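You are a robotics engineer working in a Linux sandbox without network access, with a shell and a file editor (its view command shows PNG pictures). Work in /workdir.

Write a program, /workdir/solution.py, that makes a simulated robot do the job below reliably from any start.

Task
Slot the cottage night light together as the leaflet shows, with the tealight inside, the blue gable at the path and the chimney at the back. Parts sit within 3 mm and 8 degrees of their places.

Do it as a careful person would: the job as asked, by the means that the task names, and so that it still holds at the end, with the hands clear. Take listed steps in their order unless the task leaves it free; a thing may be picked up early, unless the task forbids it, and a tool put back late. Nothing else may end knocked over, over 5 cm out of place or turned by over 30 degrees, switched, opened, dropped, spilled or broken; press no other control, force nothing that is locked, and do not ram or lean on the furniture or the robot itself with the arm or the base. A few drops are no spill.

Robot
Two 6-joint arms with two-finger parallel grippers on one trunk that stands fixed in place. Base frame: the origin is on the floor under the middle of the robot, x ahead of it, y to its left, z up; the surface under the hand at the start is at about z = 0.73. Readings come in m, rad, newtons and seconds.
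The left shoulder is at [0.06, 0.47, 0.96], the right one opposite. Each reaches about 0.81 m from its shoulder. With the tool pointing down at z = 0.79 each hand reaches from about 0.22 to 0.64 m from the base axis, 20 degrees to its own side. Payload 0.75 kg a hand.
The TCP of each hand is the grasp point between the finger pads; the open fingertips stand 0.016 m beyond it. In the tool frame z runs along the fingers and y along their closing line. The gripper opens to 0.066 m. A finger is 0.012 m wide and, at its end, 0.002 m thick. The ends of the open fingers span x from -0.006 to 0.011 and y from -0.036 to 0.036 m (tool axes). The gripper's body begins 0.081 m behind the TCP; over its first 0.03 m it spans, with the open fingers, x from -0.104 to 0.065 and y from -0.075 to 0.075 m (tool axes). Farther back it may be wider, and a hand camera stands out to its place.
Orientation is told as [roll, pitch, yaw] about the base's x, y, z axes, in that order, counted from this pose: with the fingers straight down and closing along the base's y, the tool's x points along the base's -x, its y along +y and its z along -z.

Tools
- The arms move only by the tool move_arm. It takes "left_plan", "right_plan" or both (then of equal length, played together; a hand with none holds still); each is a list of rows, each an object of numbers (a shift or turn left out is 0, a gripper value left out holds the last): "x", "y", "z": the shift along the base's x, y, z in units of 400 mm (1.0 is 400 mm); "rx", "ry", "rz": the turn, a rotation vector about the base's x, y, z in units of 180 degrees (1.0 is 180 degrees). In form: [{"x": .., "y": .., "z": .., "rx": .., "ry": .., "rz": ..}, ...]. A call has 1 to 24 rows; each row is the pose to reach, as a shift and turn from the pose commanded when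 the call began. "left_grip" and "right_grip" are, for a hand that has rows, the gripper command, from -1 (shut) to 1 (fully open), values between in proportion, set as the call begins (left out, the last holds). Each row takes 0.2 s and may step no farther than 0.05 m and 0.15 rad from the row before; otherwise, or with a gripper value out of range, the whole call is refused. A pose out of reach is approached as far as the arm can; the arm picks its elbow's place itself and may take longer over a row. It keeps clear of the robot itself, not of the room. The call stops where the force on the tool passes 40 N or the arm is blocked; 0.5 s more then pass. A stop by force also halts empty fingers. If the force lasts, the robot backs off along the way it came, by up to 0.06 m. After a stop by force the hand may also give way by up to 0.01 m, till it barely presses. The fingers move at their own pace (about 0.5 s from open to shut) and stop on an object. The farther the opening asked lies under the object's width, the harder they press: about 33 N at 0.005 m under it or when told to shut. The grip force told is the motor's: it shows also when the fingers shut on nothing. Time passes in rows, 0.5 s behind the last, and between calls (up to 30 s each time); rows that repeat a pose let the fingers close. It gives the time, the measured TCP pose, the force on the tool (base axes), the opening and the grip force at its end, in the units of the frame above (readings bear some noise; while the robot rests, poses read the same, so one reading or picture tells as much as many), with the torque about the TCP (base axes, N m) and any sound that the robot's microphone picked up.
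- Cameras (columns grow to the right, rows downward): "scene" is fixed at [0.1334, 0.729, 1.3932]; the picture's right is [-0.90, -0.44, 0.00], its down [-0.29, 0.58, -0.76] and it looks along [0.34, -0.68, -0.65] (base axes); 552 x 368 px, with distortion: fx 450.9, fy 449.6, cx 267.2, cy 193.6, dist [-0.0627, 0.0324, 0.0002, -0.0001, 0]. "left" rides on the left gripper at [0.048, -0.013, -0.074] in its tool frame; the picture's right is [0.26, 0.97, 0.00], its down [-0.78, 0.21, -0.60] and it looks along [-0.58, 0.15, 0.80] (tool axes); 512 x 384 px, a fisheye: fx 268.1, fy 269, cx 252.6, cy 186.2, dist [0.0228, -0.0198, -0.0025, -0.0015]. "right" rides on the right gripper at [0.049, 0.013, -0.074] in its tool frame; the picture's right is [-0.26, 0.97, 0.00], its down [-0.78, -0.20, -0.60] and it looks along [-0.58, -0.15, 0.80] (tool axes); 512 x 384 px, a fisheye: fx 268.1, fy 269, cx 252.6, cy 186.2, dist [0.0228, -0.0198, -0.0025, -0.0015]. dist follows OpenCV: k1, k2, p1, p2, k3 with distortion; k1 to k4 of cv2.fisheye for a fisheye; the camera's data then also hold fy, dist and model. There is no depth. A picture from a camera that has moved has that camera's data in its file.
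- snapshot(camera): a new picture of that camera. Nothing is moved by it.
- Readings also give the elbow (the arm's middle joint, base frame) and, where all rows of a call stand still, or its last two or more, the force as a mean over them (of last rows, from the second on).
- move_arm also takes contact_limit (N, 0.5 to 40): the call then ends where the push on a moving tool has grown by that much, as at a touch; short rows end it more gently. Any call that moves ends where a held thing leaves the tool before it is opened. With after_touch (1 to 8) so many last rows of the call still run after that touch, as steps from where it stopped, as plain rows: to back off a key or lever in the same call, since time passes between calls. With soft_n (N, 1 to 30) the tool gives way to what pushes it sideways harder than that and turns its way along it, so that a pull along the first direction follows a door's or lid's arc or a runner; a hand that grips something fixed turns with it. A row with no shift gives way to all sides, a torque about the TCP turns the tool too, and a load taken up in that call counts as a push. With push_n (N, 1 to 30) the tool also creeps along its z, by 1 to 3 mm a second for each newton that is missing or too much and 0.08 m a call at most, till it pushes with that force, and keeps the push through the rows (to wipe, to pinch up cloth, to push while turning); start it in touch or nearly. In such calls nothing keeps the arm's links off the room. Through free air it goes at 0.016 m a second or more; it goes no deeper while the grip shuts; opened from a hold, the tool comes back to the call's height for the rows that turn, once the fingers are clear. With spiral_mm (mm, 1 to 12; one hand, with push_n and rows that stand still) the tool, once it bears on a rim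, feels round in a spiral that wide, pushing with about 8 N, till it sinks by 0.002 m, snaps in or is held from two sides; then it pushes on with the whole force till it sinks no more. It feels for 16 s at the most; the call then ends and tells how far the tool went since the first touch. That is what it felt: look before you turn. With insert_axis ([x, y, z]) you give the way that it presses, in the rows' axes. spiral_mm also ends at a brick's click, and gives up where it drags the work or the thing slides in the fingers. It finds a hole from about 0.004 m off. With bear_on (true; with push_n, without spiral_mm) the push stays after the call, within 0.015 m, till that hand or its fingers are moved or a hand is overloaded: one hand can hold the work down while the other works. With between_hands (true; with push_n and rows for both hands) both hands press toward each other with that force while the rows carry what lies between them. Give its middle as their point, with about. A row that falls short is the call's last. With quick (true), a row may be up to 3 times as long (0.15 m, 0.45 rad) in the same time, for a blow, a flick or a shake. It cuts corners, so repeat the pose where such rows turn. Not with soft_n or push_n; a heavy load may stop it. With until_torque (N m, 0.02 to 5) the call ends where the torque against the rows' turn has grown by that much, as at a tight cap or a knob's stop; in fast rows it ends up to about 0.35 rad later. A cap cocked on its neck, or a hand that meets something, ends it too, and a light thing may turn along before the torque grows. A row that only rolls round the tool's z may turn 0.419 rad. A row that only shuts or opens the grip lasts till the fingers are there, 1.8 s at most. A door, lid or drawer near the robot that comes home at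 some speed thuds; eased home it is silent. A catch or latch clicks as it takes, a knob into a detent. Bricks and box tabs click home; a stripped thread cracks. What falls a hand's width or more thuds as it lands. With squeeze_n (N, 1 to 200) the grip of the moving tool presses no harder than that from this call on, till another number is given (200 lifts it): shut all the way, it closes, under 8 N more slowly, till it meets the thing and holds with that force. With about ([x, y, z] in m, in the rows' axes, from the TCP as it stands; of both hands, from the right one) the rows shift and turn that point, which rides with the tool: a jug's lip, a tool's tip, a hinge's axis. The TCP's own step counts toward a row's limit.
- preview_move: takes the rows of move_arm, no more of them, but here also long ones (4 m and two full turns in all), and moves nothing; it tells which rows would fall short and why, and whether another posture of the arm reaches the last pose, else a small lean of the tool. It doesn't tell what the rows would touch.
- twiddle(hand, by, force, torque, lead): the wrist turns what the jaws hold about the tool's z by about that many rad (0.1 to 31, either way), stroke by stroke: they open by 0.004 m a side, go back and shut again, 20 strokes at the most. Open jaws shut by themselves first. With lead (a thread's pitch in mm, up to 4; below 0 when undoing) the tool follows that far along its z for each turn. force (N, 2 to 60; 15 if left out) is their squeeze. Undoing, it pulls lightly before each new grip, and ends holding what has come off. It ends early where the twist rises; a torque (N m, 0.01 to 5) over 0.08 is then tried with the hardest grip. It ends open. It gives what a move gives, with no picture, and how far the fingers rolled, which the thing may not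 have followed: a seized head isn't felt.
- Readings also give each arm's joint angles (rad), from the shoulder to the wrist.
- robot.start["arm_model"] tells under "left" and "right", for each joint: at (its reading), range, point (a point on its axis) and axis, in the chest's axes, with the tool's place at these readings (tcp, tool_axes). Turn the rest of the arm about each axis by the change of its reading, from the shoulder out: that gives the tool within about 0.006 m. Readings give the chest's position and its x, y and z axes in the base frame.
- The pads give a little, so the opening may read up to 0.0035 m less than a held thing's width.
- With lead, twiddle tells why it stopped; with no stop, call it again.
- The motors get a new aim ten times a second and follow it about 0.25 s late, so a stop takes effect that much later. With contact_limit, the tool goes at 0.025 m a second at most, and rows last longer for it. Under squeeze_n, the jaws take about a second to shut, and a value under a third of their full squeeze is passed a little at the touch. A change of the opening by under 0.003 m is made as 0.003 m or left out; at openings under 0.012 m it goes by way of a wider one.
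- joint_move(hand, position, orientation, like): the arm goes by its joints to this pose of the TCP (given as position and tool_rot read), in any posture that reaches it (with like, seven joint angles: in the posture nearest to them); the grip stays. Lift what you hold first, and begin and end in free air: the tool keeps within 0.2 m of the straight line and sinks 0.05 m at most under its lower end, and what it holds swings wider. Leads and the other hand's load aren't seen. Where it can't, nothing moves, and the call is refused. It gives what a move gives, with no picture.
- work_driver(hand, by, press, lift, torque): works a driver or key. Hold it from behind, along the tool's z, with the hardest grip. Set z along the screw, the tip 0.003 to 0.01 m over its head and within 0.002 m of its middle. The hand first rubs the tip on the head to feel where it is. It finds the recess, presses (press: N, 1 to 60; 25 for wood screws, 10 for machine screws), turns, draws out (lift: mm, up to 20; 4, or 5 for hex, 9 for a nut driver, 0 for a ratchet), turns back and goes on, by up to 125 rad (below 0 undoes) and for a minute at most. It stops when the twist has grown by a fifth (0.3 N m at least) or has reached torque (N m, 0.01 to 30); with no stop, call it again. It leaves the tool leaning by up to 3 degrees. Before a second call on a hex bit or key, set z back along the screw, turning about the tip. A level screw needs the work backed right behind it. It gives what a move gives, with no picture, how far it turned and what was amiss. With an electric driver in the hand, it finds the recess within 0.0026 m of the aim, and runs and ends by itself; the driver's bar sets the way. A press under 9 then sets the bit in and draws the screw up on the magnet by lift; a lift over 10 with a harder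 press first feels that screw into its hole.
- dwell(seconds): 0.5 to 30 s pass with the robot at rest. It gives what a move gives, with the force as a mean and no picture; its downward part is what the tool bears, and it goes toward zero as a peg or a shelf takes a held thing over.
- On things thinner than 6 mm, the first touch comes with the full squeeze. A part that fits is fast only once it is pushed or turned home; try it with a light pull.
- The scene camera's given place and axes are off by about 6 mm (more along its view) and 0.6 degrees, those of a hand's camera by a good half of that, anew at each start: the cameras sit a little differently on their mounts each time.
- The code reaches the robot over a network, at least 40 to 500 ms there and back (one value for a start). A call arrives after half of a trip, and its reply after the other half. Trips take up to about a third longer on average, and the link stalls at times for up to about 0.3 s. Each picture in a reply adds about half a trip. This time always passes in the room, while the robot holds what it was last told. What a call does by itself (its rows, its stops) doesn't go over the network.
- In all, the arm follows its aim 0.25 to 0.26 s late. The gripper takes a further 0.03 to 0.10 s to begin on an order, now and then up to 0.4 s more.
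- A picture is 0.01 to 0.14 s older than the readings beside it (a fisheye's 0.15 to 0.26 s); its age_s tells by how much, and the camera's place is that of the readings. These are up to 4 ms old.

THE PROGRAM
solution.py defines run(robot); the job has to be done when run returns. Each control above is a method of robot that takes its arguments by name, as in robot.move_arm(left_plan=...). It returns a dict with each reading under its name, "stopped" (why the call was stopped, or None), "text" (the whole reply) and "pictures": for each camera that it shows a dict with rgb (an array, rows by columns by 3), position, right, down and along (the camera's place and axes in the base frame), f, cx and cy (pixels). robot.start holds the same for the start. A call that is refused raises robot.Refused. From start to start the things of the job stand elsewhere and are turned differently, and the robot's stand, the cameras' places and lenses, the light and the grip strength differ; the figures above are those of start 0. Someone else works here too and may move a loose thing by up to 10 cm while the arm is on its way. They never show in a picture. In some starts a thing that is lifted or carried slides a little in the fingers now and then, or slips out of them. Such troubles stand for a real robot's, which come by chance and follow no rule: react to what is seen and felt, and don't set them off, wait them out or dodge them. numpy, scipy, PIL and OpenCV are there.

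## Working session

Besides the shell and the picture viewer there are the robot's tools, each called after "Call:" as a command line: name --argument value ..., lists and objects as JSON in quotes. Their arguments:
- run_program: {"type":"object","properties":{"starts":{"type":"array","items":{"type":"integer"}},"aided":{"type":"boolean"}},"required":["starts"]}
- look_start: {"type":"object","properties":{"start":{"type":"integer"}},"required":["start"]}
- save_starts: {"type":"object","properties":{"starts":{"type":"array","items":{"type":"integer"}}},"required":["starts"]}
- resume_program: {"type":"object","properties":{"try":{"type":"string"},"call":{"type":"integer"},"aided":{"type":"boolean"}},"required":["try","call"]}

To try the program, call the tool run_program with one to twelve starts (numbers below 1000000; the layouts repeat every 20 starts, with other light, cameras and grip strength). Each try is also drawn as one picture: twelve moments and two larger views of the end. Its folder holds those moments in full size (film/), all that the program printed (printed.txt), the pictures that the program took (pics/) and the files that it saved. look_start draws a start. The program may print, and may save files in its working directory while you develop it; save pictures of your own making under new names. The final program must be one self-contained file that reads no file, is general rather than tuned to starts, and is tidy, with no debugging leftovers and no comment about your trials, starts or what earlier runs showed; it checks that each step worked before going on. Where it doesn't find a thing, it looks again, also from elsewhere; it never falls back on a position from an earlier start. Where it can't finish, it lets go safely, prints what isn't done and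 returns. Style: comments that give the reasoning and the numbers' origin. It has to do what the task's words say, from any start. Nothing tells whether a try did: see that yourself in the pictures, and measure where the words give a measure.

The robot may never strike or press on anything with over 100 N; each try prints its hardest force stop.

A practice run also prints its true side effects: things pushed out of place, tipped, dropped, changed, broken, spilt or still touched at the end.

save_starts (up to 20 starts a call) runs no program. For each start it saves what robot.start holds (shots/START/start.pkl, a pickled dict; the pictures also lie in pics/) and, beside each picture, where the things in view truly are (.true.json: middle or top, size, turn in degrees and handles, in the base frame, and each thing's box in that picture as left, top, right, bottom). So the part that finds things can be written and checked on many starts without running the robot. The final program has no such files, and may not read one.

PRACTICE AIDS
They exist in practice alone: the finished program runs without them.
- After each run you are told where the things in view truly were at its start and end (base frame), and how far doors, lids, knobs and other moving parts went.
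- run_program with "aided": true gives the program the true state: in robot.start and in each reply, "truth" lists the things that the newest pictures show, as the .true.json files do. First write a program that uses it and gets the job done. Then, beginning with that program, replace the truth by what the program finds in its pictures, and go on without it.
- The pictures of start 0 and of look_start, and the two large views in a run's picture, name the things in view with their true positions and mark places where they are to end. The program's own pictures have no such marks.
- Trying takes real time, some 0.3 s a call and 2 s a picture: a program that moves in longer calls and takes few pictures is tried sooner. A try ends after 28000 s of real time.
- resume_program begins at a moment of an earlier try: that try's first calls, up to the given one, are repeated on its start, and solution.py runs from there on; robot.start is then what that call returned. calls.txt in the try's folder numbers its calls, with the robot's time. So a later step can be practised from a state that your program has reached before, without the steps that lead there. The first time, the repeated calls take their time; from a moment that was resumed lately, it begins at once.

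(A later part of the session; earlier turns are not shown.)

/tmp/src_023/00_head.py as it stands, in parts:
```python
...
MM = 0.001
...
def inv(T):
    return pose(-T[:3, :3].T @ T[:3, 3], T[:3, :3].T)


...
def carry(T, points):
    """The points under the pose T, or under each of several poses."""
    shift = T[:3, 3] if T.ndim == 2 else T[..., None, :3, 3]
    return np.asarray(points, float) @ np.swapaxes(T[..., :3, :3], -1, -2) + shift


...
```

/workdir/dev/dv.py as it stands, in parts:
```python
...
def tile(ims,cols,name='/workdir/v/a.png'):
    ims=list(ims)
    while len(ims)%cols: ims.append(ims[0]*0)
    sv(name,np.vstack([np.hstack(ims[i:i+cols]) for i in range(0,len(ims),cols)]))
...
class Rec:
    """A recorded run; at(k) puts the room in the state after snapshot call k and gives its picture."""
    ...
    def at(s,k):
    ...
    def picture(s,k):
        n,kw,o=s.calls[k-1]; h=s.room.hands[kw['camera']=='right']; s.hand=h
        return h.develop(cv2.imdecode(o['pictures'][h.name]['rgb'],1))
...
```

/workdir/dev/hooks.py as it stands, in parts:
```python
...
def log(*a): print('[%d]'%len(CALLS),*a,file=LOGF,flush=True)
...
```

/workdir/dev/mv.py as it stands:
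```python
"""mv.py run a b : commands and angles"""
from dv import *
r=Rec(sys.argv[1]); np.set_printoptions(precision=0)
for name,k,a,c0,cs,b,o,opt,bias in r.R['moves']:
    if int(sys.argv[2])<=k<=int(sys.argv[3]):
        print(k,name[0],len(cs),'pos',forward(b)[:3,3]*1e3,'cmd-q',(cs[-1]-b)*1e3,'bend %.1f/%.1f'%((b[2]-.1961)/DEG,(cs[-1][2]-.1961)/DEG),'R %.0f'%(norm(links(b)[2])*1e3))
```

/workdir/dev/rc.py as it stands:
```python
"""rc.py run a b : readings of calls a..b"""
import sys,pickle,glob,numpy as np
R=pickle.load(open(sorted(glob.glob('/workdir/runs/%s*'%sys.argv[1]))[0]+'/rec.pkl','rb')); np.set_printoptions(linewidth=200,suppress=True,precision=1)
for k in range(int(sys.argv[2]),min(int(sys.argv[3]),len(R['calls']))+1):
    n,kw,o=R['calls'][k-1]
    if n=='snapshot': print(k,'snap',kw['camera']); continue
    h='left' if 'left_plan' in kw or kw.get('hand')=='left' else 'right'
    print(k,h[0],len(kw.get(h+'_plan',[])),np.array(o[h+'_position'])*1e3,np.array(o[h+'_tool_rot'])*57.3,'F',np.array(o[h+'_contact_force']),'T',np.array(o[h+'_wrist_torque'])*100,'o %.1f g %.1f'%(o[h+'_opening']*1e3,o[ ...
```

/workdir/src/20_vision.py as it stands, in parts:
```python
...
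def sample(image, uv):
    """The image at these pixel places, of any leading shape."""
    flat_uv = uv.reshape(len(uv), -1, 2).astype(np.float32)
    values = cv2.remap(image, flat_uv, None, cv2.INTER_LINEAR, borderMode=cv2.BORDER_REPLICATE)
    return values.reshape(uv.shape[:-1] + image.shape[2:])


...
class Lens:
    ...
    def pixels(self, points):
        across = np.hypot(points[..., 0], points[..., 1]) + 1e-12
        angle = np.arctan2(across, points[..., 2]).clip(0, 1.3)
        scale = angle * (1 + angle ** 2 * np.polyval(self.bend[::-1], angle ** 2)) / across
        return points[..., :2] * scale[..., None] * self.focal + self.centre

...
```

Call:
run_program --starts '[31,32,38,34,20,22,26,28,33,35]' --aided true

```text
start 31: the program ran to its end; ended at 2108 s after 1474 calls; force stops 0; side effects: none; picture: runs/024_start31/film.png
truly, at the start (base frame, m): cottage base middle [0.41, 0.124, 0.738], turned 15.0 degrees; door gable middle [0.493, 0.484, 0.783], turned -85.0 degrees; side wall panel middle [0.426, 0.479, 0.76], turned -85.0 degrees; tabbed tree half middle [0.363, 0.474, 0.769], turned -85.0 degrees; picket fence middle [0.302, 0.469, 0.753], turned -85.0 degrees; window gable middle [0.503, 0.365, 0.783], turned -85.0 degrees; side wall panel middle [0.436, 0.359, 0.76], turned -85.0 degrees; tabbed tree half middle [0.373, 0.354, 0.769], turned -85.0 degrees; picket fence middle [0.311, 0.349, 0.753], turned -85.0 degrees; pointed tree half middle [0.456, -0.27, 0.769], turned -90.0 degrees; pointed tree half middle [0.521, -0.27, 0.769], turned -90.0 degrees; battery tealight middle [0.407, -0.054, 0.75], turned 57.0 degrees; cottage roof middle [0.486, -0.15, 0.778], turned -90.0 degrees; chimney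 pot middle [0.312, -0.18, 0.755], turned 17.0 degrees; snowman figure middle [0.528, -0.027, 0.755], turned 150.0 degrees; wall board middle [0.401, 0.417, 0.736], turned -85.0 degrees
truly, at the end (base frame, m): cottage base middle [0.345, 0.048, 0.738], turned 3.0 degrees; door gable middle [0.346, 0.038, 0.785], turned -177.0 degrees; side wall panel middle [0.308, 0.068, 0.772], turned 93.0 degrees; tabbed tree half middle [0.256, 0.068, 0.771], turned -177.0 degrees; picket fence middle [0.414, -0.013, 0.755], turned -176.0 degrees; window gable middle [0.343, 0.102, 0.785], turned 3.0 degrees; side wall panel middle [0.381, 0.072, 0.772], turned -87.0 degrees; tabbed tree half middle [0.432, 0.078, 0.771], turned -177.0 degrees; picket fence middle [0.284, -0.021, 0.755], turned -177.0 degrees; pointed tree half middle [0.257, 0.069, 0.781], turned -87.0 degrees; pointed tree half middle [0.432, 0.079, 0.781], turned -87.0 degrees; cottage roof middle [0.344, 0.071, 0.826], turned 3.0 degrees; chimney pot middle [0.343, 0.103, 0.864], turned 130.0 degrees; snowman figure middle [0.272, 0.014, 0.762], turned 152.0 degrees; wall board middle [0.402, 0.417, 0.736], turned -85.0 degrees; roof board middle [0.426, -0.195, 0.736], turned -90.0 degrees
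the tealight has slid in the fingers
the blue gable has slid in the fingers
the window gable has slid in the fingers
the side wall has slid in the fingers
the side wall has slid in the fingers
the roof has slid in the fingers
the chimney pot has slid in the fingers
the tabbed tree half has slid in the fingers
the tabbed tree half has slid in the fingers
the pointed tree half has slid in the fingers
the pointed tree half has slid in the fingers
the snowman has slid in the fingers
the fence has slid in the fingers
the fence has slid in the fingers
The night light is put together.

start 32: the program ran to its end; ended at 2739 s after 1613 calls; force stops 0; side effects: none; picture: runs/024_start32/film.png
truly, at the start (base frame, m): cottage base middle [0.481, 0.078, 0.738], turned -93.0 degrees; door gable middle [0.468, 0.424, 0.783], turned -84.0 degrees; side wall panel middle [0.402, 0.418, 0.76], turned -84.0 degrees; tabbed tree half middle [0.338, 0.412, 0.769], turned -84.0 degrees; picket fence middle [0.277, 0.406, 0.753], turned -84.0 degrees; window gable middle [0.48, 0.305, 0.783], turned -84.0 degrees; side wall panel middle [0.413, 0.298, 0.76], turned -84.0 degrees; tabbed tree half middle [0.35, 0.292, 0.769], turned -84.0 degrees; picket fence middle [0.289, 0.286, 0.753], turned -84.0 degrees; pointed tree half middle [0.445, -0.315, 0.769], turned -90.0 degrees; battery tealight middle [0.304, -0.068, 0.75], turned -21.0 degrees; cottage roof middle [0.338, -0.283, 0.778], turned 104.0 degrees; snowman figure middle [0.391, -0.422, 0.755], turned -61.0 degrees; roof board middle [0.415, -0.24, 0.736], turned -90.0 degrees; wall board middle [0.378, 0.355, 0.736], turned -84.0 degrees
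truly, at the end (base frame, m): cottage base middle [0.339, 0.046, 0.738], turned -2.0 degrees; door gable middle [0.339, 0.036, 0.785], turned -2.0 degrees; side wall panel middle [0.304, 0.069, 0.772], turned -92.0 degrees; tabbed tree half middle [0.252, 0.075, 0.771], turned -2.0 degrees; picket fence middle [0.402, -0.021, 0.755], turned 178.0 degrees; window gable middle [0.341, 0.1, 0.785], turned -3.0 degrees; side wall panel middle [0.376, 0.066, 0.772], turned -92.0 degrees; tabbed tree half middle [0.429, 0.068, 0.771], turned 177.0 degrees; picket fence middle [0.272, -0.016, 0.755], turned 178.0 degrees; pointed tree half middle [0.252, 0.075, 0.781], turned 88.0 degrees; pointed tree half middle [0.429, 0.068, 0.782], turned -92.0 degrees; cottage roof middle [0.34, 0.068, 0.826], turned -2.0 degrees; chimney pot middle [0.342, 0.099, 0.865], turned 25.0 degrees; snowman figure middle [0.264, 0.02, 0.762], turned 118.0 degrees; wall board middle [0.378, 0.355, 0.736], turned -84.0 degrees; roof board middle [0.415, -0.24, 0.736], turned -90.0 degrees
the tealight has slid in the fingers
the blue gable has slid in the fingers
the window gable has slid in the fingers
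the side wall has slid in the fingers
the side wall has slid in the fingers
the roof has slid in the fingers
the chimney pot has slid in the fingers
the tabbed tree half has slid in the fingers
the tabbed tree half has slid in the fingers
the pointed tree half has slid in the fingers
the pointed tree half has slid in the fingers
the snowman has slid in the fingers
the fence has slid in the fingers
the fence has slid in the fingers
The night light is put together.

start 38: the program ran to its end; ended at 2214 s after 1405 calls; force stops 0; side effects: none; picture: runs/024_start38/film.png
truly, at the start (base frame, m): cottage base middle [0.461, 0.015, 0.738], turned -156.0 degrees; door gable middle [0.54, 0.371, 0.783], turned -91.0 degrees; side wall panel middle [0.473, 0.372, 0.76], turned -91.0 degrees; tabbed tree half middle [0.409, 0.374, 0.769], turned -91.0 degrees; picket fence middle [0.348, 0.376, 0.753], turned -91.0 degrees; window gable middle [0.537, 0.251, 0.783], turned -91.0 degrees; side wall panel middle [0.47, 0.253, 0.76], turned -91.0 degrees; tabbed tree half middle [0.406, 0.254, 0.769], turned -91.0 degrees; picket fence middle [0.345, 0.256, 0.753], turned -91.0 degrees; pointed tree half middle [0.511, -0.361, 0.769], turned -90.0 degrees; pointed tree half middle [0.576, -0.361, 0.769], turned -90.0 degrees; battery tealight middle [0.39, -0.195, 0.762], turned -90.0 degrees; cottage roof middle [0.418, -0.298, 0.778], turned -160.0 degrees; chimney pot middle [0.523, -0.451, 0.743], turned -164.0 degrees; snowman figure middle [0.411, -0.509, 0.755], turned -43.0 degrees; wall board middle [0.441, 0.313, 0.736], turned -91.0 degrees
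truly, at the end (base frame, m): cottage base middle [0.344, 0.054, 0.738], turned 0.0 degrees; door gable middle [0.345, 0.044, 0.785], turned 0.0 degrees; side wall panel middle [0.309, 0.077, 0.772], turned -90.0 degrees; tabbed tree half middle [0.256, 0.08, 0.771], turned 0.0 degrees; picket fence middle [0.409, -0.011, 0.755], turned 180.0 degrees; window gable middle [0.345, 0.108, 0.785], turned -1.0 degrees; side wall panel middle [0.381, 0.076, 0.772], turned -90.0 degrees; tabbed tree half middle [0.432, 0.079, 0.771], turned 180.0 degrees; picket fence middle [0.279, -0.01, 0.755], turned 180.0 degrees; pointed tree half middle [0.257, 0.079, 0.781], turned -91.0 degrees; pointed tree half middle [0.433, 0.078, 0.781], turned -90.0 degrees; cottage roof middle [0.345, 0.077, 0.826], turned 0.0 degrees; chimney pot middle [0.345, 0.109, 0.864], turned -143.0 degrees; snowman figure middle [0.27, 0.025, 0.762], turned 154.0 degrees; wall board middle [0.441, 0.313, 0.736], turned -91.0 degrees; roof board middle [0.48, -0.287, 0.736], turned -90.0 degrees
the tealight has slid in the fingers
the blue gable has slid in the fingers
the window gable has slid in the fingers
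the side wall has slid in the fingers
the side wall has slid in the fingers
the roof has slid in the fingers
the chimney pot has slid in the fingers
the tabbed tree half has slid in the fingers
the tabbed tree half has slid in the fingers
the pointed tree half has slid in the fingers
the pointed tree half has slid in the fingers
the snowman has slid in the fingers
the fence has slid in the fingers
the fence has slid in the fingers
The night light is put together.

start 34: the program ran to its end; ended at 1993 s after 1340 calls; force stops 0; side effects: none; picture: runs/024_start34/film.png
truly, at the start (base frame, m): cottage base middle [0.486, 0.044, 0.738], turned -93.0 degrees; door gable middle [0.486, 0.427, 0.783], turned -89.0 degrees; side wall panel middle [0.419, 0.426, 0.76], turned -89.0 degrees; tabbed tree half middle [0.355, 0.425, 0.769], turned -89.0 degrees; picket fence middle [0.294, 0.424, 0.753], turned -89.0 degrees; window gable middle [0.487, 0.307, 0.783], turned -89.0 degrees; side wall panel middle [0.42, 0.306, 0.76], turned -89.0 degrees; tabbed tree half middle [0.357, 0.305, 0.769], turned -89.0 degrees; picket fence middle [0.296, 0.305, 0.753], turned -89.0 degrees; pointed tree half middle [0.425, -0.329, 0.769], turned -87.0 degrees; pointed tree half middle [0.49, -0.325, 0.769], turned -87.0 degrees; battery tealight middle [0.305, -0.237, 0.762], turned -160.0 degrees; cottage roof middle [0.475, -0.187, 0.778], turned 17.0 degrees; chimney pot middle [0.337, -0.085, 0.743], turned -125.0 degrees; snowman figure middle [0.574, -0.392, 0.755], turned 180.0 degrees; roof board middle [0.39, -0.256, 0.736], turned -87.0 degrees
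truly, at the end (base frame, m): cottage base middle [0.355, 0.057, 0.738], turned 0.0 degrees; door gable middle [0.355, 0.047, 0.785], turned 0.0 degrees; side wall panel middle [0.319, 0.078, 0.772], turned -90.0 degrees; tabbed tree half middle [0.267, 0.082, 0.771], turned 0.0 degrees; picket fence middle [0.42, -0.009, 0.755], turned 180.0 degrees; window gable middle [0.355, 0.111, 0.785], turned 0.0 degrees; side wall panel middle [0.391, 0.078, 0.772], turned -90.0 degrees; tabbed tree half middle [0.443, 0.081, 0.771], turned 180.0 degrees; picket fence middle [0.29, -0.008, 0.755], turned 180.0 degrees; pointed tree half middle [0.267, 0.082, 0.781], turned 90.0 degrees; pointed tree half middle [0.443, 0.081, 0.781], turned -90.0 degrees; cottage roof middle [0.355, 0.079, 0.826], turned 0.0 degrees; chimney pot middle [0.355, 0.111, 0.864], turned -126.0 degrees; snowman figure middle [0.28, 0.027, 0.762], turned -152.0 degrees; wall board middle [0.39, 0.366, 0.736], turned -89.0 degrees; roof board middle [0.39, -0.256, 0.736], turned -87.0 degrees
the tealight has slid in the fingers
the blue gable has slid in the fingers
the window gable has slid in the fingers
the side wall has slid in the fingers
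the side wall has slid in the fingers
the roof has slid in the fingers
the chimney pot has slid in the fingers
the tabbed tree half has slid in the fingers
the tabbed tree half has slid in the fingers
the pointed tree half has slid in the fingers
the pointed tree half has slid in the fingers
the snowman has slid in the fingers
the fence has slid in the fingers
the fence has slid in the fingers
The night light is put together.

start 20: the program ran to its end; ended at 2591 s after 1563 calls; force stops 0; side effects: none; picture: runs/024_start20/film.png
truly, at the start (base frame, m): cottage base middle [0.483, -0.01, 0.738], turned -95.0 degrees; door gable middle [0.476, 0.388, 0.783], turned -78.0 degrees; side wall panel middle [0.41, 0.374, 0.76], turned -78.0 degrees; tabbed tree half middle [0.348, 0.361, 0.769], turned -78.0 degrees; picket fence middle [0.288, 0.348, 0.753], turned -78.0 degrees; window gable middle [0.501, 0.271, 0.783], turned -78.0 degrees; side wall panel middle [0.435, 0.257, 0.76], turned -78.0 degrees; tabbed tree half middle [0.373, 0.243, 0.769], turned -78.0 degrees; picket fence middle [0.313, 0.23, 0.753], turned -78.0 degrees; pointed tree half middle [0.443, -0.36, 0.769], turned -91.0 degrees; pointed tree half middle [0.508, -0.361, 0.769], turned -91.0 degrees; battery tealight middle [0.464, -0.259, 0.762], turned -98.0 degrees; cottage roof middle [0.583, -0.396, 0.772], turned -73.0 degrees; chimney pot middle [0.596, -0.224, 0.743], turned 88.0 degrees; snowman figure middle [0.432, -0.471, 0.755], turned -146.0 degrees; roof board middle [0.415, -0.284, 0.736], turned -91.0 degrees
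truly, at the end (base frame, m): cottage base middle [0.34, 0.049, 0.738], turned -1.0 degrees; door gable middle [0.34, 0.039, 0.785], turned -1.0 degrees; side wall panel middle [0.305, 0.072, 0.772], turned -91.0 degrees; tabbed tree half middle [0.253, 0.076, 0.771], turned -1.0 degrees; picket fence middle [0.404, -0.017, 0.755], turned 179.0 degrees; window gable middle [0.341, 0.103, 0.785], turned -1.0 degrees; side wall panel middle [0.377, 0.07, 0.772], turned -91.0 degrees; tabbed tree half middle [0.429, 0.073, 0.771], turned 179.0 degrees; picket fence middle [0.274, -0.015, 0.755], turned 179.0 degrees; pointed tree half middle [0.253, 0.076, 0.781], turned 89.0 degrees; pointed tree half middle [0.429, 0.073, 0.781], turned -92.0 degrees; cottage roof middle [0.341, 0.072, 0.826], turned -1.0 degrees; chimney pot middle [0.342, 0.104, 0.864], turned 172.0 degrees; snowman figure middle [0.265, 0.021, 0.762], turned 50.0 degrees; wall board middle [0.392, 0.309, 0.736], turned -78.0 degrees; roof board middle [0.415, -0.284, 0.736], turned -91.0 degrees
the tealight has slid in the fingers
the blue gable has slid in the fingers
the window gable has slid in the fingers
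the side wall has slid in the fingers
the side wall has slid in the fingers
the roof has slid in the fingers
the chimney pot has slid in the fingers
the tabbed tree half has slid in the fingers
the tabbed tree half has slid in the fingers
the pointed tree half has slid in the fingers
the pointed tree half has slid in the fingers
the snowman has slid in the fingers
the fence has slid in the fingers
the fence has slid in the fingers
The night light is put together.

start 22: the program ran to its end; ended at 2218 s after 1527 calls; force stops 0; side effects: none; picture: runs/024_start22/film.png
truly, at the start (base frame, m): cottage base middle [0.464, -0.017, 0.738], turned -68.0 degrees; door gable middle [0.564, 0.386, 0.783], turned -85.0 degrees; side wall panel middle [0.498, 0.38, 0.76], turned -85.0 degrees; tabbed tree half middle [0.434, 0.375, 0.769], turned -85.0 degrees; picket fence middle [0.373, 0.37, 0.753], turned -85.0 degrees; window gable middle [0.574, 0.266, 0.783], turned -85.0 degrees; side wall panel middle [0.508, 0.261, 0.76], turned -85.0 degrees; tabbed tree half middle [0.444, 0.255, 0.769], turned -85.0 degrees; picket fence middle [0.383, 0.25, 0.753], turned -85.0 degrees; pointed tree half middle [0.469, -0.397, 0.769], turned -80.0 degrees; pointed tree half middle [0.533, -0.385, 0.769], turned -80.0 degrees; battery tealight middle [0.316, -0.272, 0.762], turned 110.0 degrees; cottage roof middle [0.623, -0.375, 0.772], turned 51.0 degrees; chimney pot middle [0.432, -0.474, 0.739], turned -1.0 degrees; snowman figure middle [0.371, -0.415, 0.759], turned -80.0 degrees; wall board middle [0.473, 0.318, 0.736], turned -85.0 degrees
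truly, at the end (base frame, m): cottage base middle [0.347, 0.05, 0.738], turned -1.0 degrees; door gable middle [0.347, 0.04, 0.785], turned -1.0 degrees; side wall panel middle [0.312, 0.074, 0.772], turned -91.0 degrees; tabbed tree half middle [0.26, 0.077, 0.771], turned -1.0 degrees; picket fence middle [0.411, -0.016, 0.755], turned 179.0 degrees; window gable middle [0.348, 0.105, 0.785], turned -1.0 degrees; side wall panel middle [0.384, 0.072, 0.772], turned -91.0 degrees; tabbed tree half middle [0.436, 0.074, 0.771], turned 179.0 degrees; picket fence middle [0.281, -0.013, 0.755], turned 179.0 degrees; pointed tree half middle [0.26, 0.078, 0.781], turned 89.0 degrees; pointed tree half middle [0.436, 0.074, 0.781], turned 89.0 degrees; cottage roof middle [0.347, 0.073, 0.826], turned -1.0 degrees; chimney pot middle [0.348, 0.105, 0.864], turned -158.0 degrees; snowman figure middle [0.272, 0.022, 0.762], turned 76.0 degrees; roof board middle [0.425, -0.329, 0.736], turned -80.0 degrees; wall board middle [0.472, 0.318, 0.736], turned -85.0 degrees
the tealight has slid in the fingers
the blue gable has slid in the fingers
the window gable has slid in the fingers
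the side wall has slid in the fingers
the side wall has slid in the fingers
the fingers met something on their way to the roof
the roof has slid in the fingers
the roof sits askew
the roof has slid in the fingers
the chimney pot has slid in the fingers
the tabbed tree half has slid in the fingers
the tabbed tree half has slid in the fingers
the pointed tree half has slid in the fingers
the pointed tree half has slid in the fingers
the snowman has slid in the fingers
the fence has slid in the fingers
the fence has slid in the fingers
The night light is put together.

start 26: the program ran to its end; ended at 2601 s after 1549 calls; force stops 0; side effects: none; picture: runs/024_start26/film.png
truly, at the start (base frame, m): cottage base middle [0.474, 0.018, 0.738], turned -83.0 degrees; door gable middle [0.564, 0.356, 0.783], turned -96.0 degrees; side wall panel middle [0.498, 0.363, 0.76], turned -96.0 degrees; tabbed tree half middle [0.434, 0.37, 0.769], turned -96.0 degrees; picket fence middle [0.373, 0.376, 0.753], turned -96.0 degrees; window gable middle [0.552, 0.237, 0.783], turned -96.0 degrees; side wall panel middle [0.485, 0.244, 0.76], turned -96.0 degrees; tabbed tree half middle [0.422, 0.25, 0.769], turned -96.0 degrees; picket fence middle [0.361, 0.256, 0.753], turned -96.0 degrees; pointed tree half middle [0.495, -0.365, 0.769], turned -90.0 degrees; pointed tree half middle [0.56, -0.365, 0.769], turned -90.0 degrees; battery tealight middle [0.353, -0.153, 0.756], turned 62.0 degrees; cottage roof middle [0.497, -0.191, 0.778], turned -11.0 degrees; chimney pot middle [0.617, -0.059, 0.743], turned -107.0 degrees; snowman figure middle [0.373, -0.466, 0.755], turned 127.0 degrees; roof board middle [0.465, -0.29, 0.736], turned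 -90.0 degrees
truly, at the end (base frame, m): cottage base middle [0.343, 0.055, 0.738], turned -3.0 degrees; door gable middle [0.343, 0.045, 0.785], turned -3.0 degrees; side wall panel middle [0.309, 0.079, 0.772], turned -93.0 degrees; tabbed tree half middle [0.257, 0.085, 0.771], turned -3.0 degrees; picket fence middle [0.405, -0.014, 0.755], turned 177.0 degrees; window gable middle [0.347, 0.109, 0.785], turned 177.0 degrees; side wall panel middle [0.38, 0.075, 0.772], turned -93.0 degrees; tabbed tree half middle [0.433, 0.075, 0.771], turned 177.0 degrees; picket fence middle [0.275, -0.006, 0.755], turned 177.0 degrees; pointed tree half middle [0.258, 0.086, 0.781], turned -93.0 degrees; pointed tree half middle [0.434, 0.075, 0.781], turned -93.0 degrees; cottage roof middle [0.345, 0.078, 0.826], turned -3.0 degrees; chimney pot middle [0.347, 0.11, 0.864], turned -67.0 degrees; snowman figure middle [0.267, 0.03, 0.762], turned -26.0 degrees; wall board middle [0.461, 0.307, 0.736], turned -96.0 degrees; roof board middle [0.464, -0.29, 0.736], turned -90.0 degrees
the tealight has slid in the fingers
the blue gable has slid in the fingers
the window gable has slid in the fingers
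the side wall has slid in the fingers
the side wall has slid in the fingers
the roof has slid in the fingers
the chimney pot has slid in the fingers
the tabbed tree half has slid in the fingers
the tabbed tree half has slid in the fingers
the pointed tree half has slid in the fingers
the pointed tree half sticks 2 mm above its place
the pointed tree half has slid in the fingers
the snowman has slid in the fingers
the fence has slid in the fingers
the fence has slid in the fingers
The night light is put together.

start 28: the program ran to its end; ended at 625 s after 270 calls; force stops 0; side effects: none; picture: runs/024_start28/film.png
truly, at the start (base frame, m): cottage base middle [0.527, 0.037, 0.738], turned -97.0 degrees; door gable middle [0.555, 0.37, 0.783], turned -89.0 degrees; side wall panel middle [0.488, 0.368, 0.76], turned -89.0 degrees; tabbed tree half middle [0.425, 0.367, 0.769], turned -89.0 degrees; picket fence middle [0.363, 0.365, 0.753], turned -89.0 degrees; window gable middle [0.558, 0.25, 0.783], turned -89.0 degrees; side wall panel middle [0.491, 0.248, 0.76], turned -89.0 degrees; tabbed tree half middle [0.428, 0.247, 0.769], turned -89.0 degrees; picket fence middle [0.366, 0.245, 0.753], turned -89.0 degrees; pointed tree half middle [0.479, -0.372, 0.769], turned -87.0 degrees; pointed tree half middle [0.544, -0.368, 0.769], turned -87.0 degrees; battery tealight middle [0.376, -0.104, 0.75], turned 101.0 degrees; cottage roof middle [0.512, -0.21, 0.778], turned 134.0 degrees; chimney pot middle [0.357, -0.153, 0.739], turned -176.0 degrees; snowman figure middle [0.748, -0.386, 0.755], turned 20.0 degrees; roof board middle [0.445, -0.299, 0.736], turned -87.0 degrees
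truly, at the end (base frame, m): cottage base middle [0.527, 0.037, 0.738], turned -97.0 degrees; door gable middle [0.555, 0.37, 0.783], turned -89.0 degrees; side wall panel middle [0.488, 0.368, 0.76], turned -89.0 degrees; tabbed tree half middle [0.425, 0.367, 0.769], turned -89.0 degrees; picket fence middle [0.363, 0.365, 0.753], turned -89.0 degrees; window gable middle [0.558, 0.25, 0.783], turned -89.0 degrees; side wall panel middle [0.491, 0.248, 0.76], turned -89.0 degrees; tabbed tree half middle [0.428, 0.247, 0.769], turned -89.0 degrees; picket fence middle [0.366, 0.245, 0.753], turned -89.0 degrees; pointed tree half middle [0.48, -0.372, 0.769], turned -87.0 degrees; pointed tree half middle [0.544, -0.368, 0.769], turned -87.0 degrees; battery tealight middle [0.36, -0.236, 0.762], turned 102.0 degrees; cottage roof middle [0.512, -0.21, 0.778], turned 134.0 degrees; chimney pot middle [0.357, -0.317, 0.755], turned -174.0 degrees; snowman figure middle [0.748, -0.386, 0.755], turned 20.0 degrees; wall board middle [0.46, 0.308, 0.736], turned -89.0 degrees
the fingers met something on their way to the base
the fingers met something on their way to the base
the fingers met something on their way to the base
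the fingers met something on their way to the base
the fingers met something on their way to the base
the fingers met something on their way to the base
the fingers met something on their way to the base
Not done, as too many tries failed for the tealight. Not in place: tealight, blue gable, window gable, side wall, side wall, roof, chimney pot, tabbed tree half, tabbed tree half, pointed tree half, pointed tree half, snowman, fence, fence

start 33: the program ran to its end; ended at 2194 s after 1480 calls; force stops 0; side effects: none; picture: runs/024_start33/film.png
truly, at the start (base frame, m): cottage base middle [0.493, 0.015, 0.738], turned 77.0 degrees; door gable middle [0.552, 0.363, 0.783], turned -93.0 degrees; side wall panel middle [0.485, 0.367, 0.76], turned -93.0 degrees; tabbed tree half middle [0.422, 0.371, 0.769], turned -93.0 degrees; picket fence middle [0.36, 0.375, 0.753], turned -93.0 degrees; window gable middle [0.545, 0.243, 0.783], turned -93.0 degrees; side wall panel middle [0.478, 0.247, 0.76], turned -93.0 degrees; tabbed tree half middle [0.414, 0.251, 0.769], turned -93.0 degrees; picket fence middle [0.353, 0.255, 0.753], turned -93.0 degrees; pointed tree half middle [0.464, -0.403, 0.769], turned -96.0 degrees; pointed tree half middle [0.529, -0.41, 0.769], turned -96.0 degrees; battery tealight middle [0.357, -0.204, 0.762], turned -165.0 degrees; cottage roof middle [0.543, -0.258, 0.778], turned -20.0 degrees; chimney pot middle [0.565, -0.359, 0.755], turned 155.0 degrees; snowman figure middle [0.314, -0.02, 0.755], turned -165.0 degrees; wall board middle [0.452, 0.309, 0.736], turned -93.0 degrees
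truly, at the end (base frame, m): cottage base middle [0.355, 0.051, 0.738], turned 2.0 degrees; door gable middle [0.355, 0.041, 0.785], turned 2.0 degrees; side wall panel middle [0.318, 0.072, 0.772], turned -88.0 degrees; tabbed tree half middle [0.266, 0.073, 0.771], turned 2.0 degrees; picket fence middle [0.422, -0.012, 0.755], turned -178.0 degrees; window gable middle [0.353, 0.104, 0.785], turned 2.0 degrees; side wall panel middle [0.39, 0.073, 0.772], turned -88.0 degrees; tabbed tree half middle [0.442, 0.079, 0.771], turned -178.0 degrees; picket fence middle [0.292, -0.017, 0.755], turned -178.0 degrees; pointed tree half middle [0.266, 0.073, 0.781], turned 92.0 degrees; pointed tree half middle [0.443, 0.079, 0.782], turned -88.0 degrees; cottage roof middle [0.354, 0.073, 0.826], turned 2.0 degrees; chimney pot middle [0.353, 0.105, 0.864], turned -96.0 degrees; snowman figure middle [0.281, 0.019, 0.762], turned -28.0 degrees; wall board middle [0.426, 0.318, 0.736], turned -97.0 degrees; roof board middle [0.442, -0.325, 0.736], turned -97.0 degrees
the tealight has slid in the fingers
the blue gable has slid in the fingers
the window gable has slid in the fingers
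the side wall has slid in the fingers
the side wall has slid in the fingers
the roof has slid in the fingers
the chimney pot has slid in the fingers
the tabbed tree half isn't where it was
the tabbed tree half has slid in the fingers
the tabbed tree half has slid in the fingers
the pointed tree half has slid in the fingers
the pointed tree half has slid in the fingers
the snowman has slid in the fingers
the fence has slid in the fingers
the fence has slid in the fingers
The night light is put together.

start 35: the program ran to its end; ended at 2058 s after 1519 calls; force stops 0; side effects: none; picture: runs/024_start35/film.png
truly, at the start (base frame, m): cottage base middle [0.494, 0.028, 0.738], turned -92.0 degrees; door gable middle [0.536, 0.365, 0.783], turned -87.0 degrees; side wall panel middle [0.469, 0.361, 0.76], turned -87.0 degrees; tabbed tree half middle [0.405, 0.358, 0.769], turned -87.0 degrees; picket fence middle [0.344, 0.354, 0.753], turned -87.0 degrees; window gable middle [0.542, 0.245, 0.783], turned -87.0 degrees; side wall panel middle [0.475, 0.241, 0.76], turned -87.0 degrees; tabbed tree half middle [0.412, 0.238, 0.769], turned -87.0 degrees; picket fence middle [0.351, 0.235, 0.753], turned -87.0 degrees; pointed tree half middle [0.56, -0.365, 0.769], turned -90.0 degrees; battery tealight middle [0.362, -0.126, 0.75], turned -79.0 degrees; cottage roof middle [0.472, -0.197, 0.778], turned -59.0 degrees; chimney pot middle [0.341, -0.218, 0.755], turned 104.0 degrees; snowman figure middle [0.529, -0.457, 0.755], turned 78.0 degrees; wall board middle [0.442, 0.3, 0.736], turned -87.0 degrees; roof board middle [0.465, -0.29, 0.736], turned -90.0 degrees
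truly, at the end (base frame, m): cottage base middle [0.351, 0.056, 0.738], turned 1.0 degrees; door gable middle [0.351, 0.046, 0.785], turned 0.0 degrees; side wall panel middle [0.315, 0.078, 0.772], turned -89.0 degrees; tabbed tree half middle [0.263, 0.081, 0.771], turned 1.0 degrees; picket fence middle [0.417, -0.008, 0.755], turned -179.0 degrees; window gable middle [0.351, 0.11, 0.785], turned 0.0 degrees; side wall panel middle [0.387, 0.079, 0.772], turned -90.0 degrees; tabbed tree half middle [0.439, 0.082, 0.771], turned -179.0 degrees; picket fence middle [0.286, -0.01, 0.755], turned -179.0 degrees; pointed tree half middle [0.263, 0.081, 0.781], turned 90.0 degrees; pointed tree half middle [0.439, 0.082, 0.781], turned -90.0 degrees; cottage roof middle [0.351, 0.078, 0.826], turned 0.0 degrees; chimney pot middle [0.351, 0.11, 0.864], turned 12.0 degrees; snowman figure middle [0.276, 0.025, 0.762], turned 93.0 degrees; wall board middle [0.441, 0.299, 0.736], turned -87.0 degrees; roof board middle [0.462, -0.29, 0.736], turned -91.0 degrees
the tealight isn't where it was
the tealight has slid in the fingers
the blue gable has slid in the fingers
the window gable has slid in the fingers
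the side wall has slid in the fingers
the side wall has slid in the fingers
the roof has slid in the fingers
the chimney pot has slid in the fingers
the tabbed tree half has slid in the fingers
the tabbed tree half has slid in the fingers
the pointed tree half has slid in the fingers
the pointed tree half has slid in the fingers
the snowman has slid in the fingers
the fence has slid in the fingers
the fence has slid in the fingers
The night light is put together.
```

```bash
cd /workdir; grep -A22 -m1 'drag_base' runs/024_start28/log.txt | sed 's/  */ /g; s/\[ /[/g; s/ \]/]/g' | cut -c1-140; grep -E 'come_down (left|right) base' runs/024_start28/log.txt
```

```text
[182] > drag_base 36
[182] > come_down left base lean 16
[185] fit032 ok base 0.90(358) chi 30.7
[186] grip 15.3 -> 15.8 moved [-0. 0.1 -0.2]
[192] settle 5 calls [-0.2 -0.9 -5.5] -> [-1.8 0. -4.8 0.1 0.5 -0.] p4.4
[192] settle 0 calls [-1.8 0. -11.1] -> [-1.8 0. -11.1 0.1 0.5 -0.] p4.4
[193] < come_down TROUBLE the fingers met something on their way to the base
[193] < drag_base TROUBLE the fingers met something on their way to the base
[193] FAILED tealight the fingers met something on their way to the base
[194] MARK step tealight
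[194] > inspect
[194] INSPECTED 
[195] MARK step tealight
[195] > drag_base 36
[195] > come_down left base lean 16
[199] fit033 ok base 0.93(368) chi 0.6
[200] grip 15.3 -> 15.4 moved [-0.1 0.1 -0.1]
[206] settle 5 calls [-0.2 0.3 -4.9] -> [-0.7 0.2 -4.7 0.2 0.3 0.2] p4.2
[206] settle 0 calls [-0.7 0.2 -11.] -> [-0.7 0.2 -11. 0.2 0.3 0.2] p4.2
[207] < come_down TROUBLE the fingers met something on their way to the base
[207] < drag_base TROUBLE the fingers met something on their way to the base
[207] FAILED tealight the fingers met something on their way to the base
[208] MARK step tealight
[182] > come_down left base lean 16
[195] > come_down left base lean 16
[209] > come_down left base lean 16
[221] > come_down left base lean 16
[233] > come_down left base lean 16
[245] > come_down left base lean 16
[256] > come_down left base lean 16
```

```bash
cd /workdir; python dev/rc.py 024_start28 183 193 | sed 's/  */ /g' | cut -c1-150; cd dev; export OMP_NUM_THREADS=1 OPENBLAS_NUM_THREADS=1; python mv.py 024_start28 183 193 | sed 's/  */ /g'; python - <<'E'
import cv2
a=cv2.imread('/workdir/runs/024_start28/f033.jpg'); cv2.imwrite('/workdir/v/a.png',a)
E
```

```text
183 l 14 [460.5 103.2 772.7] [ 2.9 -17.3 -99.6] F [-7.3 5.2 3.1] T [ 19. 16. -14.] o 66.0 g 0.1 
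184 l 2 [460.1 103.4 772.8] [ 2.8 -17.3 -99.6] F [-2.8 1.2 -1.8] T [ -4. -25. 5.] o 66.0 g 0.0 
185 snap left
186 l 4 [460.2 103.4 773. ] [ 2.8 -17.3 -99.6] F [ 1.7 -1.5 -1.7] T [-5. -3. 1.] o 15.8 g 0.0 -0.5363636363636364 
187 l 2 [464.7 105.4 767.3] [ 2.7 -17.7 -99.7] F [-8.3 5.5 3.5] T [ 16. 17. -14.] o 15.8 g 0.1 
188 l 1 [465.8 105. 766.5] [ 2.7 -17.7 -99.7] F [-9.3 7.8 6.5] T [21. 19. -8.] o 16.0 g 0.8 
189 l 1 [466.9 104.5 766.4] [ 2.6 -18.2 -99.1] F [-0.8 1.9 12.1] T [ 34. 30. -12.] o 16.4 g 2.5 
190 l 1 [466.8 104.5 766.6] [ 2.8 -18.2 -99.4] F [ 8. -4.4 4. ] T [11. 38. -3.] o 16.0 g 1.3 
191 l 1 [466.7 104.5 766.4] [ 3. -18.2 -99.5] F [1.8 1. 9. ] T [28. 14. -9.] o 16.0 g 1.0 
192 l 1 [466.2 104.6 766.6] [ 3.1 -18. -99.7] F [ 2.4 -1. 8.2] T [ 3. 10. 1.] o 15.6 g 0.1 
193 l 6 [464. 106.3 779. ] [ 2.3 -17.7 -99.4] F [ 6.7 -4.7 -6.7] T [-16. -14. 8.] o 15.8 g 0.1 
183 l 14 pos [ 401. -367. -187.] cmd-q [ 2. 0. -19. -12. -0. 11.] bend 67.3/66.2 R 504
184 l 2 pos [ 400. -367. -187.] cmd-q [ -0. -18. -7. 1. -2. -1.] bend 67.4/66.9 R 504
186 l 4 pos [ 400. -367. -187.] cmd-q [ -0. -17. -7. 1. -3. -1.] bend 67.3/66.9 R 504
187 l 2 pos [ 405. -365. -193.] cmd-q [ 3. -2. -15. -9. -4. 5.] bend 66.6/65.7 R 506
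188 l 1 pos [ 406. -365. -194.] cmd-q [ 2. -1. -9. -15. -11. 9.] bend 66.2/65.7 R 508
189 l 1 pos [ 407. -366. -194.] cmd-q [ -1. 1. 4. -11. -16. 14.] bend 66.1/66.3 R 508
190 l 1 pos [ 407. -366. -193.] cmd-q [ -4. -19. 8. -5. -13. 12.] bend 66.3/66.7 R 507
191 l 1 pos [ 407. -366. -194.] cmd-q [ -6. -2. 8. -4. -11. 12.] bend 66.5/66.9 R 507
192 l 1 pos [ 406. -365. -193.] cmd-q [-6. 2. 8. -3. 2. 9.] bend 66.6/67.0 R 506
193 l 6 pos [ 404. -364. -181.] cmd-q [ -3. -39. 0. 1. -3. 1.] bend 66.6/66.6 R 506
```

View /workdir/v/a.png

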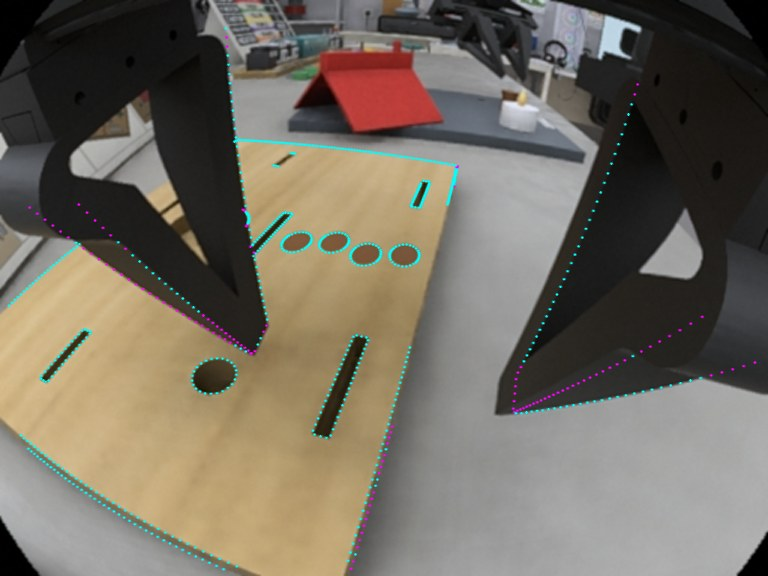

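```bash
cd /workdir/dev; export OMP_NUM_THREADS=1 OPENBLAS_NUM_THREADS=1; head -8 ../runs/024_start28/log.txt | cut -c1-100; sed -n '/^def finger_shape/,/^def /p' ../src/12_parts.py; python - <<'E'
import cv2,numpy as np
a=[cv2.imread('/workdir/runs/024_start28/f%03d.jpg'%i) for i in (1,3)]; cv2.imwrite('/workdir/v/a.png',np.hstack(a))
E
```

```text
[0] fit001 ok  chi 10.9
[1] fit002 ok  chi 3.5
[4] fit003 ok  chi 0.7
[6] fit004 ok  chi 0.1
[7] > search ['base']
[9]   hints base 0.98(516,24) 0.98(516,24)
[9] > examine base [516.99  24.02 736.55]
[12] fit005 ok base 0.98(523) chi 4.3
def finger_shape(side):
    """In the tool's frame with the grip shut: a wedge that is thinnest at its tip, and its knuckle."""
    wedge = box((-0.7, 9.3), (0.1, 1.6), (15,)) + box((-25.9, 23.85), (7, 31), (-56,))
    knuckle = [(x, y, z) for x, z in oval(16, -57, 13, 14, 8) + [(-26, -54), (-24, -85), (22, -85)] for y in (5.5, 30)]
    return Shape().block(np.array(wedge) * (1, side, 1), GRIP).block(np.array(knuckle) * (1, side, 1)).done()


def solid(*boxes):
```

View /workdir/v/a.png

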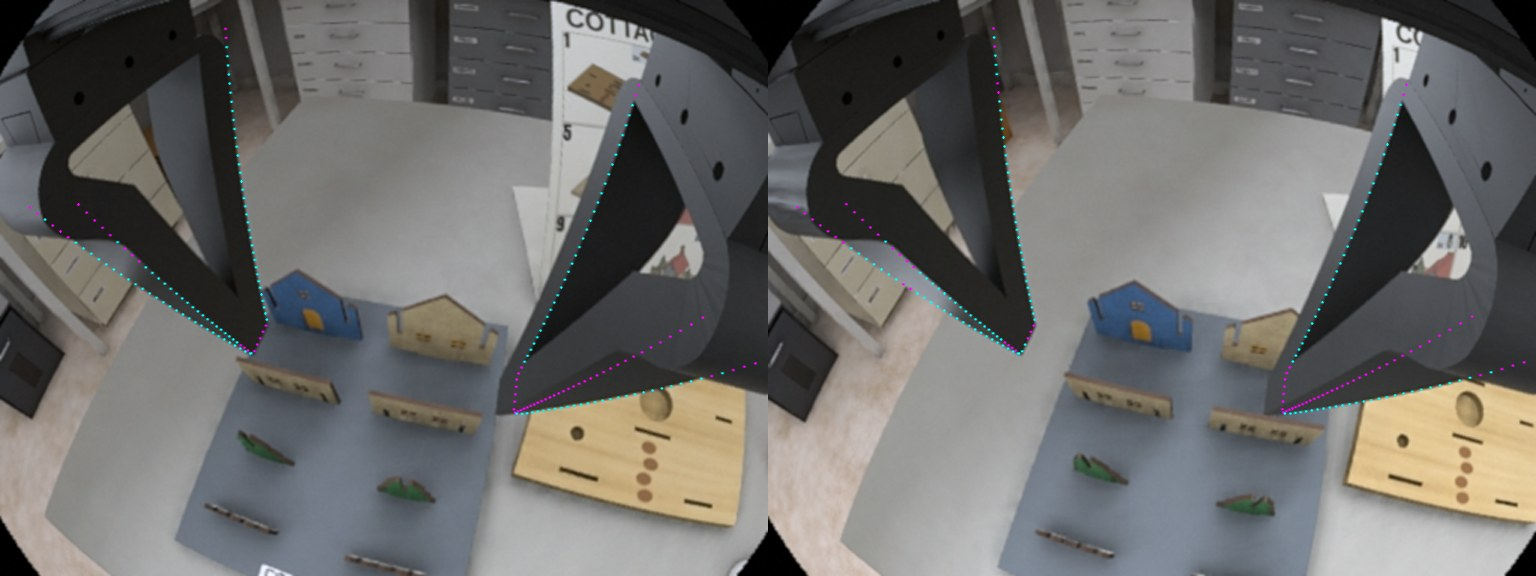

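```bash
cd /workdir; sed -n '40,206p' src/10_shapes.py
```

```text
        hull = ConvexHull(points)
        ways = np.vstack([BEARINGS, unit(np.unique(hull.equations[:, :3].round(3), axis=0))])
        self.bounds.append((ways, (points * MM @ ways.T).max(0)))
        probes = np.vstack([points[hull.vertices]] + [np.linspace(a, b, int(norm(a - b) / 3) + 2) for face in points[hull.simplices]
                                                      for a, b in zip(face, np.roll(face, 1, 0))])
        self.probes = np.vstack([self.probes, probes[np.unique(np.floor(probes / 4), axis=0, return_index=True)[1]] * MM])

    def prism(self, outline, y0, y1, cap, rim, breadth=15.0, pieces=()):
        """A counter-clockwise outline in x and z, drawn out from y0 to y1. A hollow one may give its convex pieces."""
        p = np.array([(x, 0, z) for x, z in outline], float)
        way = unit(np.roll(p, -1, 0) - p)
        length = norm(np.roll(p, -1, 0) - p)
        out = np.c_[way[:, 2], 0 * length, -way[:, 0]]
        for i in range(len(p)):
            for y, side in ((y0, -1), (y1, 1)):
                self.edge(p[i] + (0, y, 0), p[(i + 1) % len(p)] + (0, y, 0),
                          [((0, side, 0), -out[i], breadth, cap), (out[i], (0, -side, 0), y1 - y0, rim)])
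            self.edge(p[i] + (0, y0, 0), p[i] + (0, y1, 0),
                      [(out[i], way[i], length[i], rim), (out[i - 1], -way[i - 1], length[i - 1], rim)])
        for piece in pieces:
            self.block([(x, y, z) for x, z in piece for y in (y0, y1)])
        if pieces:
            return self
        low = p.min(0)[::2] - 1
        mask = np.zeros(((p.max(0)[::2] - low + 2) * 5).astype(int)[::-1], np.uint8)
        cv2.fillPoly(mask, [np.round((p[:, ::2] - low) * 5).astype(np.int32)], 1)
        mask = cv2.erode(mask, np.ones((5, 5), np.uint8)) > 0

        def inside(q):
            ij = np.clip(np.round((q[..., ::2] - low) * 5).astype(int), 0, np.array(mask.shape[::-1]) - 1)
            return mask[ij[..., 1], ij[..., 0]]
        self.volume(np.vstack([p + (0, y0, 0), p + (0, y1, 0)]), inside)
        return self

    def lathe(self, profile, at=(0, 0, 0), sides=32):
        """(radius, z, surface of the next stretch), from the foot's axis outward and up."""
        angles = np.arange(sides + 1) * 2 * np.pi / sides
        spoke = np.c_[np.cos(angles), np.sin(angles), 0 * angles]
        middle, chord = unit(spoke[1:] + spoke[:-1]), unit(spoke[1:] - spoke[:-1])
        up = np.array([0.0, 0, 1])
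        rz = np.array([q[:2] for q in profile], float)
        way, length = unit(np.diff(rz, axis=0)), norm(np.diff(rz, axis=0))
        ring = rz[:, None, :1] * spoke + rz[:, None, 1:] * up + at
        for i in range(len(way)):
            out, along = way[i, 1] * middle - way[i, 0] * up, way[i, 0] * middle + way[i, 1] * up
            surface = profile[i][2]
            for k in range(sides):
                if abs(way[i, 1]) > 0.1:
                    self.edge(ring[i, k], ring[i + 1, k], [(out[k], chord[k], np.inf, surface),
                                                           (out[k - 1], -chord[k - 1], np.inf, surface)], True)
                if i:
                    before = profile[i - 1][2]
                    smooth = way[i] @ way[i - 1] > 0.6 and surface == before
                    self.edge(ring[i, k], ring[i, k + 1], [
                        (out[k], along[k], np.inf if smooth else length[i], surface),
                        (way[i - 1, 1] * middle[k] - way[i - 1, 0] * up,
                         -way[i - 1, 0] * middle[k] - way[i - 1, 1] * up,
                         np.inf if smooth else length[i - 1], before)], smooth)
        rising = rz[:np.argmax(rz[:, 1]) + 1]

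        def inside(q):
            q = q - at
            return np.hypot(q[..., 0], q[..., 1]) < np.interp(q[..., 2], rising[:, 1], rising[:, 0]) - 0.4
        self.volume(ring[:, :-1:2].reshape(-1, 3), inside)
        return self

    def block(self, points, surface=None):
        """The convex hull of some points; without a surface it only hides and obstructs."""
        points = np.array(points, float)
        hull = ConvexHull(points)
        planes = hull.equations
        for i, corners in enumerate(hull.simplices if surface is not None else ()):
            for j in hull.neighbors[i]:
                if i < j and planes[i, :3] @ planes[j, :3] < 0.995:
                    a, b = points[np.intersect1d(corners, hull.simplices[j])]
                    faces = []
                    for k in (i, j):
                        way = unit(np.cross(planes[k, :3], b - a))
                        reach = (points[np.abs(points @ planes[k, :3] + planes[k, 3]) < 0.3] - a) @ way
                        reach = reach[np.argmax(np.abs(reach))]
                        faces.append((planes[k, :3], way * np.sign(reach), abs(reach), surface))
                    self.edge(a, b, faces)
        planes = np.unique(planes.round(4), axis=0)
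        self.volume(points, lambda q: (q @ planes[:, :3].T + planes[:, 3]).max(-1) < -0.3)
        return self

    def mark(self, points, normal, surface, around):
        """A convex patch on a face: a slot's mouth, a window or a painted spot."""
        points = np.array(points, float)
        for a, b in zip(points, np.roll(points, -1, 0)):
            way = unit(np.cross(normal, b - a))
            way *= np.sign((points.mean(0) - a) @ way)
            self.edge(a, b, [(normal, -way, 15.0, around), (normal, way, ((points - a) @ way).max(), surface)])
        return self

    def done(self):
        edges = np.array(self.edges).reshape(-1, 23)
        counts = np.ceil(norm(edges[:, 3:6] - edges[:, :3]) / self.PIECE).astype(int)
        edges = np.repeat(edges, counts, 0)
        part = np.concatenate([(np.arange(n) + 0.5) / n for n in counts] + [[]])[:, None]
        self.points = (edges[:, :3] + part * (edges[:, 3:6] - edges[:, :3])) * MM
        self.spans = (edges[:, 3:6] - edges[:, :3]) / np.repeat(counts, counts)[:, None] * MM
        self.smooth = edges[:, 6] > 0
        faces = edges[:, 7:].reshape(-1, 2, 8)
        self.normals, self.ways = faces[..., :3], faces[..., 3:6]
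        self.widths, self.surfaces = faces[..., 6] * MM, faces[..., 7].astype(int)
        self.middle = (self.corners.min(0) + self.corners.max(0)) / 2
        self.radius = norm(self.corners - self.middle).max()
        return self

    def distance(self, points):
        """How far the points (own frame) are from the shape at least; negative inside."""
        return np.min([(points @ ways.T - reach).max(-1) for ways, reach in self.bounds], axis=0)

    def hides(self, points, eye):
        """Which of the points the shape hides from the eye, all in the shape's own frame."""
        points = points / MM
        way = eye / MM - points
        length = norm(way)
        way = way / length[:, None] + 1e-9
        hidden = np.zeros(len(points), bool)
        for low, high, inside in self.volumes:
            if (eye / MM > low).all() and (eye / MM < high).all() and inside(eye / MM):
                continue  # the camera's own case
            a, b = (low + 0.25 - points) / way, (high - 0.25 - points) / way
            enter, leave = np.minimum(a, b).max(1).clip(0), np.minimum(np.maximum(a, b).min(1), length)
            k = np.nonzero((leave > enter) & ~hidden)[0]
            if len(k):
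                t = enter[k, None] + (leave - enter)[k, None] * np.linspace(0.01, 0.99, 24)
                hidden[k] = inside(points[k, None] + t[..., None] * way[k, None]).any(1)
        return hidden


NEAR = 0.05  # wider gaps aren't told apart


def clearance(these, those):
    """The least gap between two groups of solids, each solid a shape and its pose."""
    least = NEAR
    for b, B in those:
        outside = inv(B)
        for a, A in these:
            T = outside @ A
            if b.distance(carry(T, a.middle)) - a.radius < least:
                for one, other, T in ((a, b, T), (b, a, inv(T))):
                    points = carry(T, one.probes)
                    points = points[norm(points - other.middle) < other.radius + least]
                    least = other.distance(points).min(initial=least)
    return least


def oblong(x, y, half_x, half_y):
    return [(x + i * half_x, y + j * half_y) for i, j in ((-1, -1), (1, -1), (1, 1), (-1, 1))]


def oval(x, y, half_x, half_y, sides=24):
    return [(x + half_x * np.cos(a), y + half_y * np.sin(a)) for a in np.arange(sides) * 2 * np.pi / sides]


def box(xs, ys, zs):
    return [(x, y, z) for x in xs for y in ys for z in zs]


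def mirrored(half):
    """A whole outline from its right half, which is given from the bottom up."""
    return list(half) + [(-x, z) for x, z in half[::-1] if x > 0]
```

```bash
cd /workdir/dev; export OMP_NUM_THREADS=1 OPENBLAS_NUM_THREADS=1; cat > t2.py <<'E'
from dv import *
ims=[]
for run in ('024_start31',):
    r=Rec(run); ks=sorted(r.R['states']); r.at(ks[-1]); room=r.room
    for h in room.hands:
        pcs=[r.picture(k) for k in ks[:45] if r.calls[k-1][1]['camera']==h.name and r.R['states'][k]['hands'][h.side<0][1]>.065]
        rgb=np.mean([np.log(p.rgb+8) for p in pcs],0); rgb=(rgb-rgb.min())/(np.percentile(rgb,80)-rgb.min())*255
        for side in (-1,1):
            x,z=np.meshgrid(np.arange(-32,30,.125),np.arange(-64,20,.125)); y=(33+.1+(15-z)*6.9/71)*side
            im=sample(rgb.astype(np.float32),h.lens.pixels(carry(inv(h.camera.local),np.stack([x,y,z],-1).reshape(-1,3)*MM)).reshape(x.shape+(2,))).clip(0,255).astype(np.uint8).copy()
            for X_ in range(-30,30,10):
                for Z in range(-60,20,10): cv2.drawMarker(im,((X_+32)*8,(Z+64)*8),(255,0,0) if X_ or Z else (0,255,0),cv2.MARKER_CROSS,7)
            ims.append(im)
tile(ims[:3],3)
E
python t2.py
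```

```text
(no output)
```

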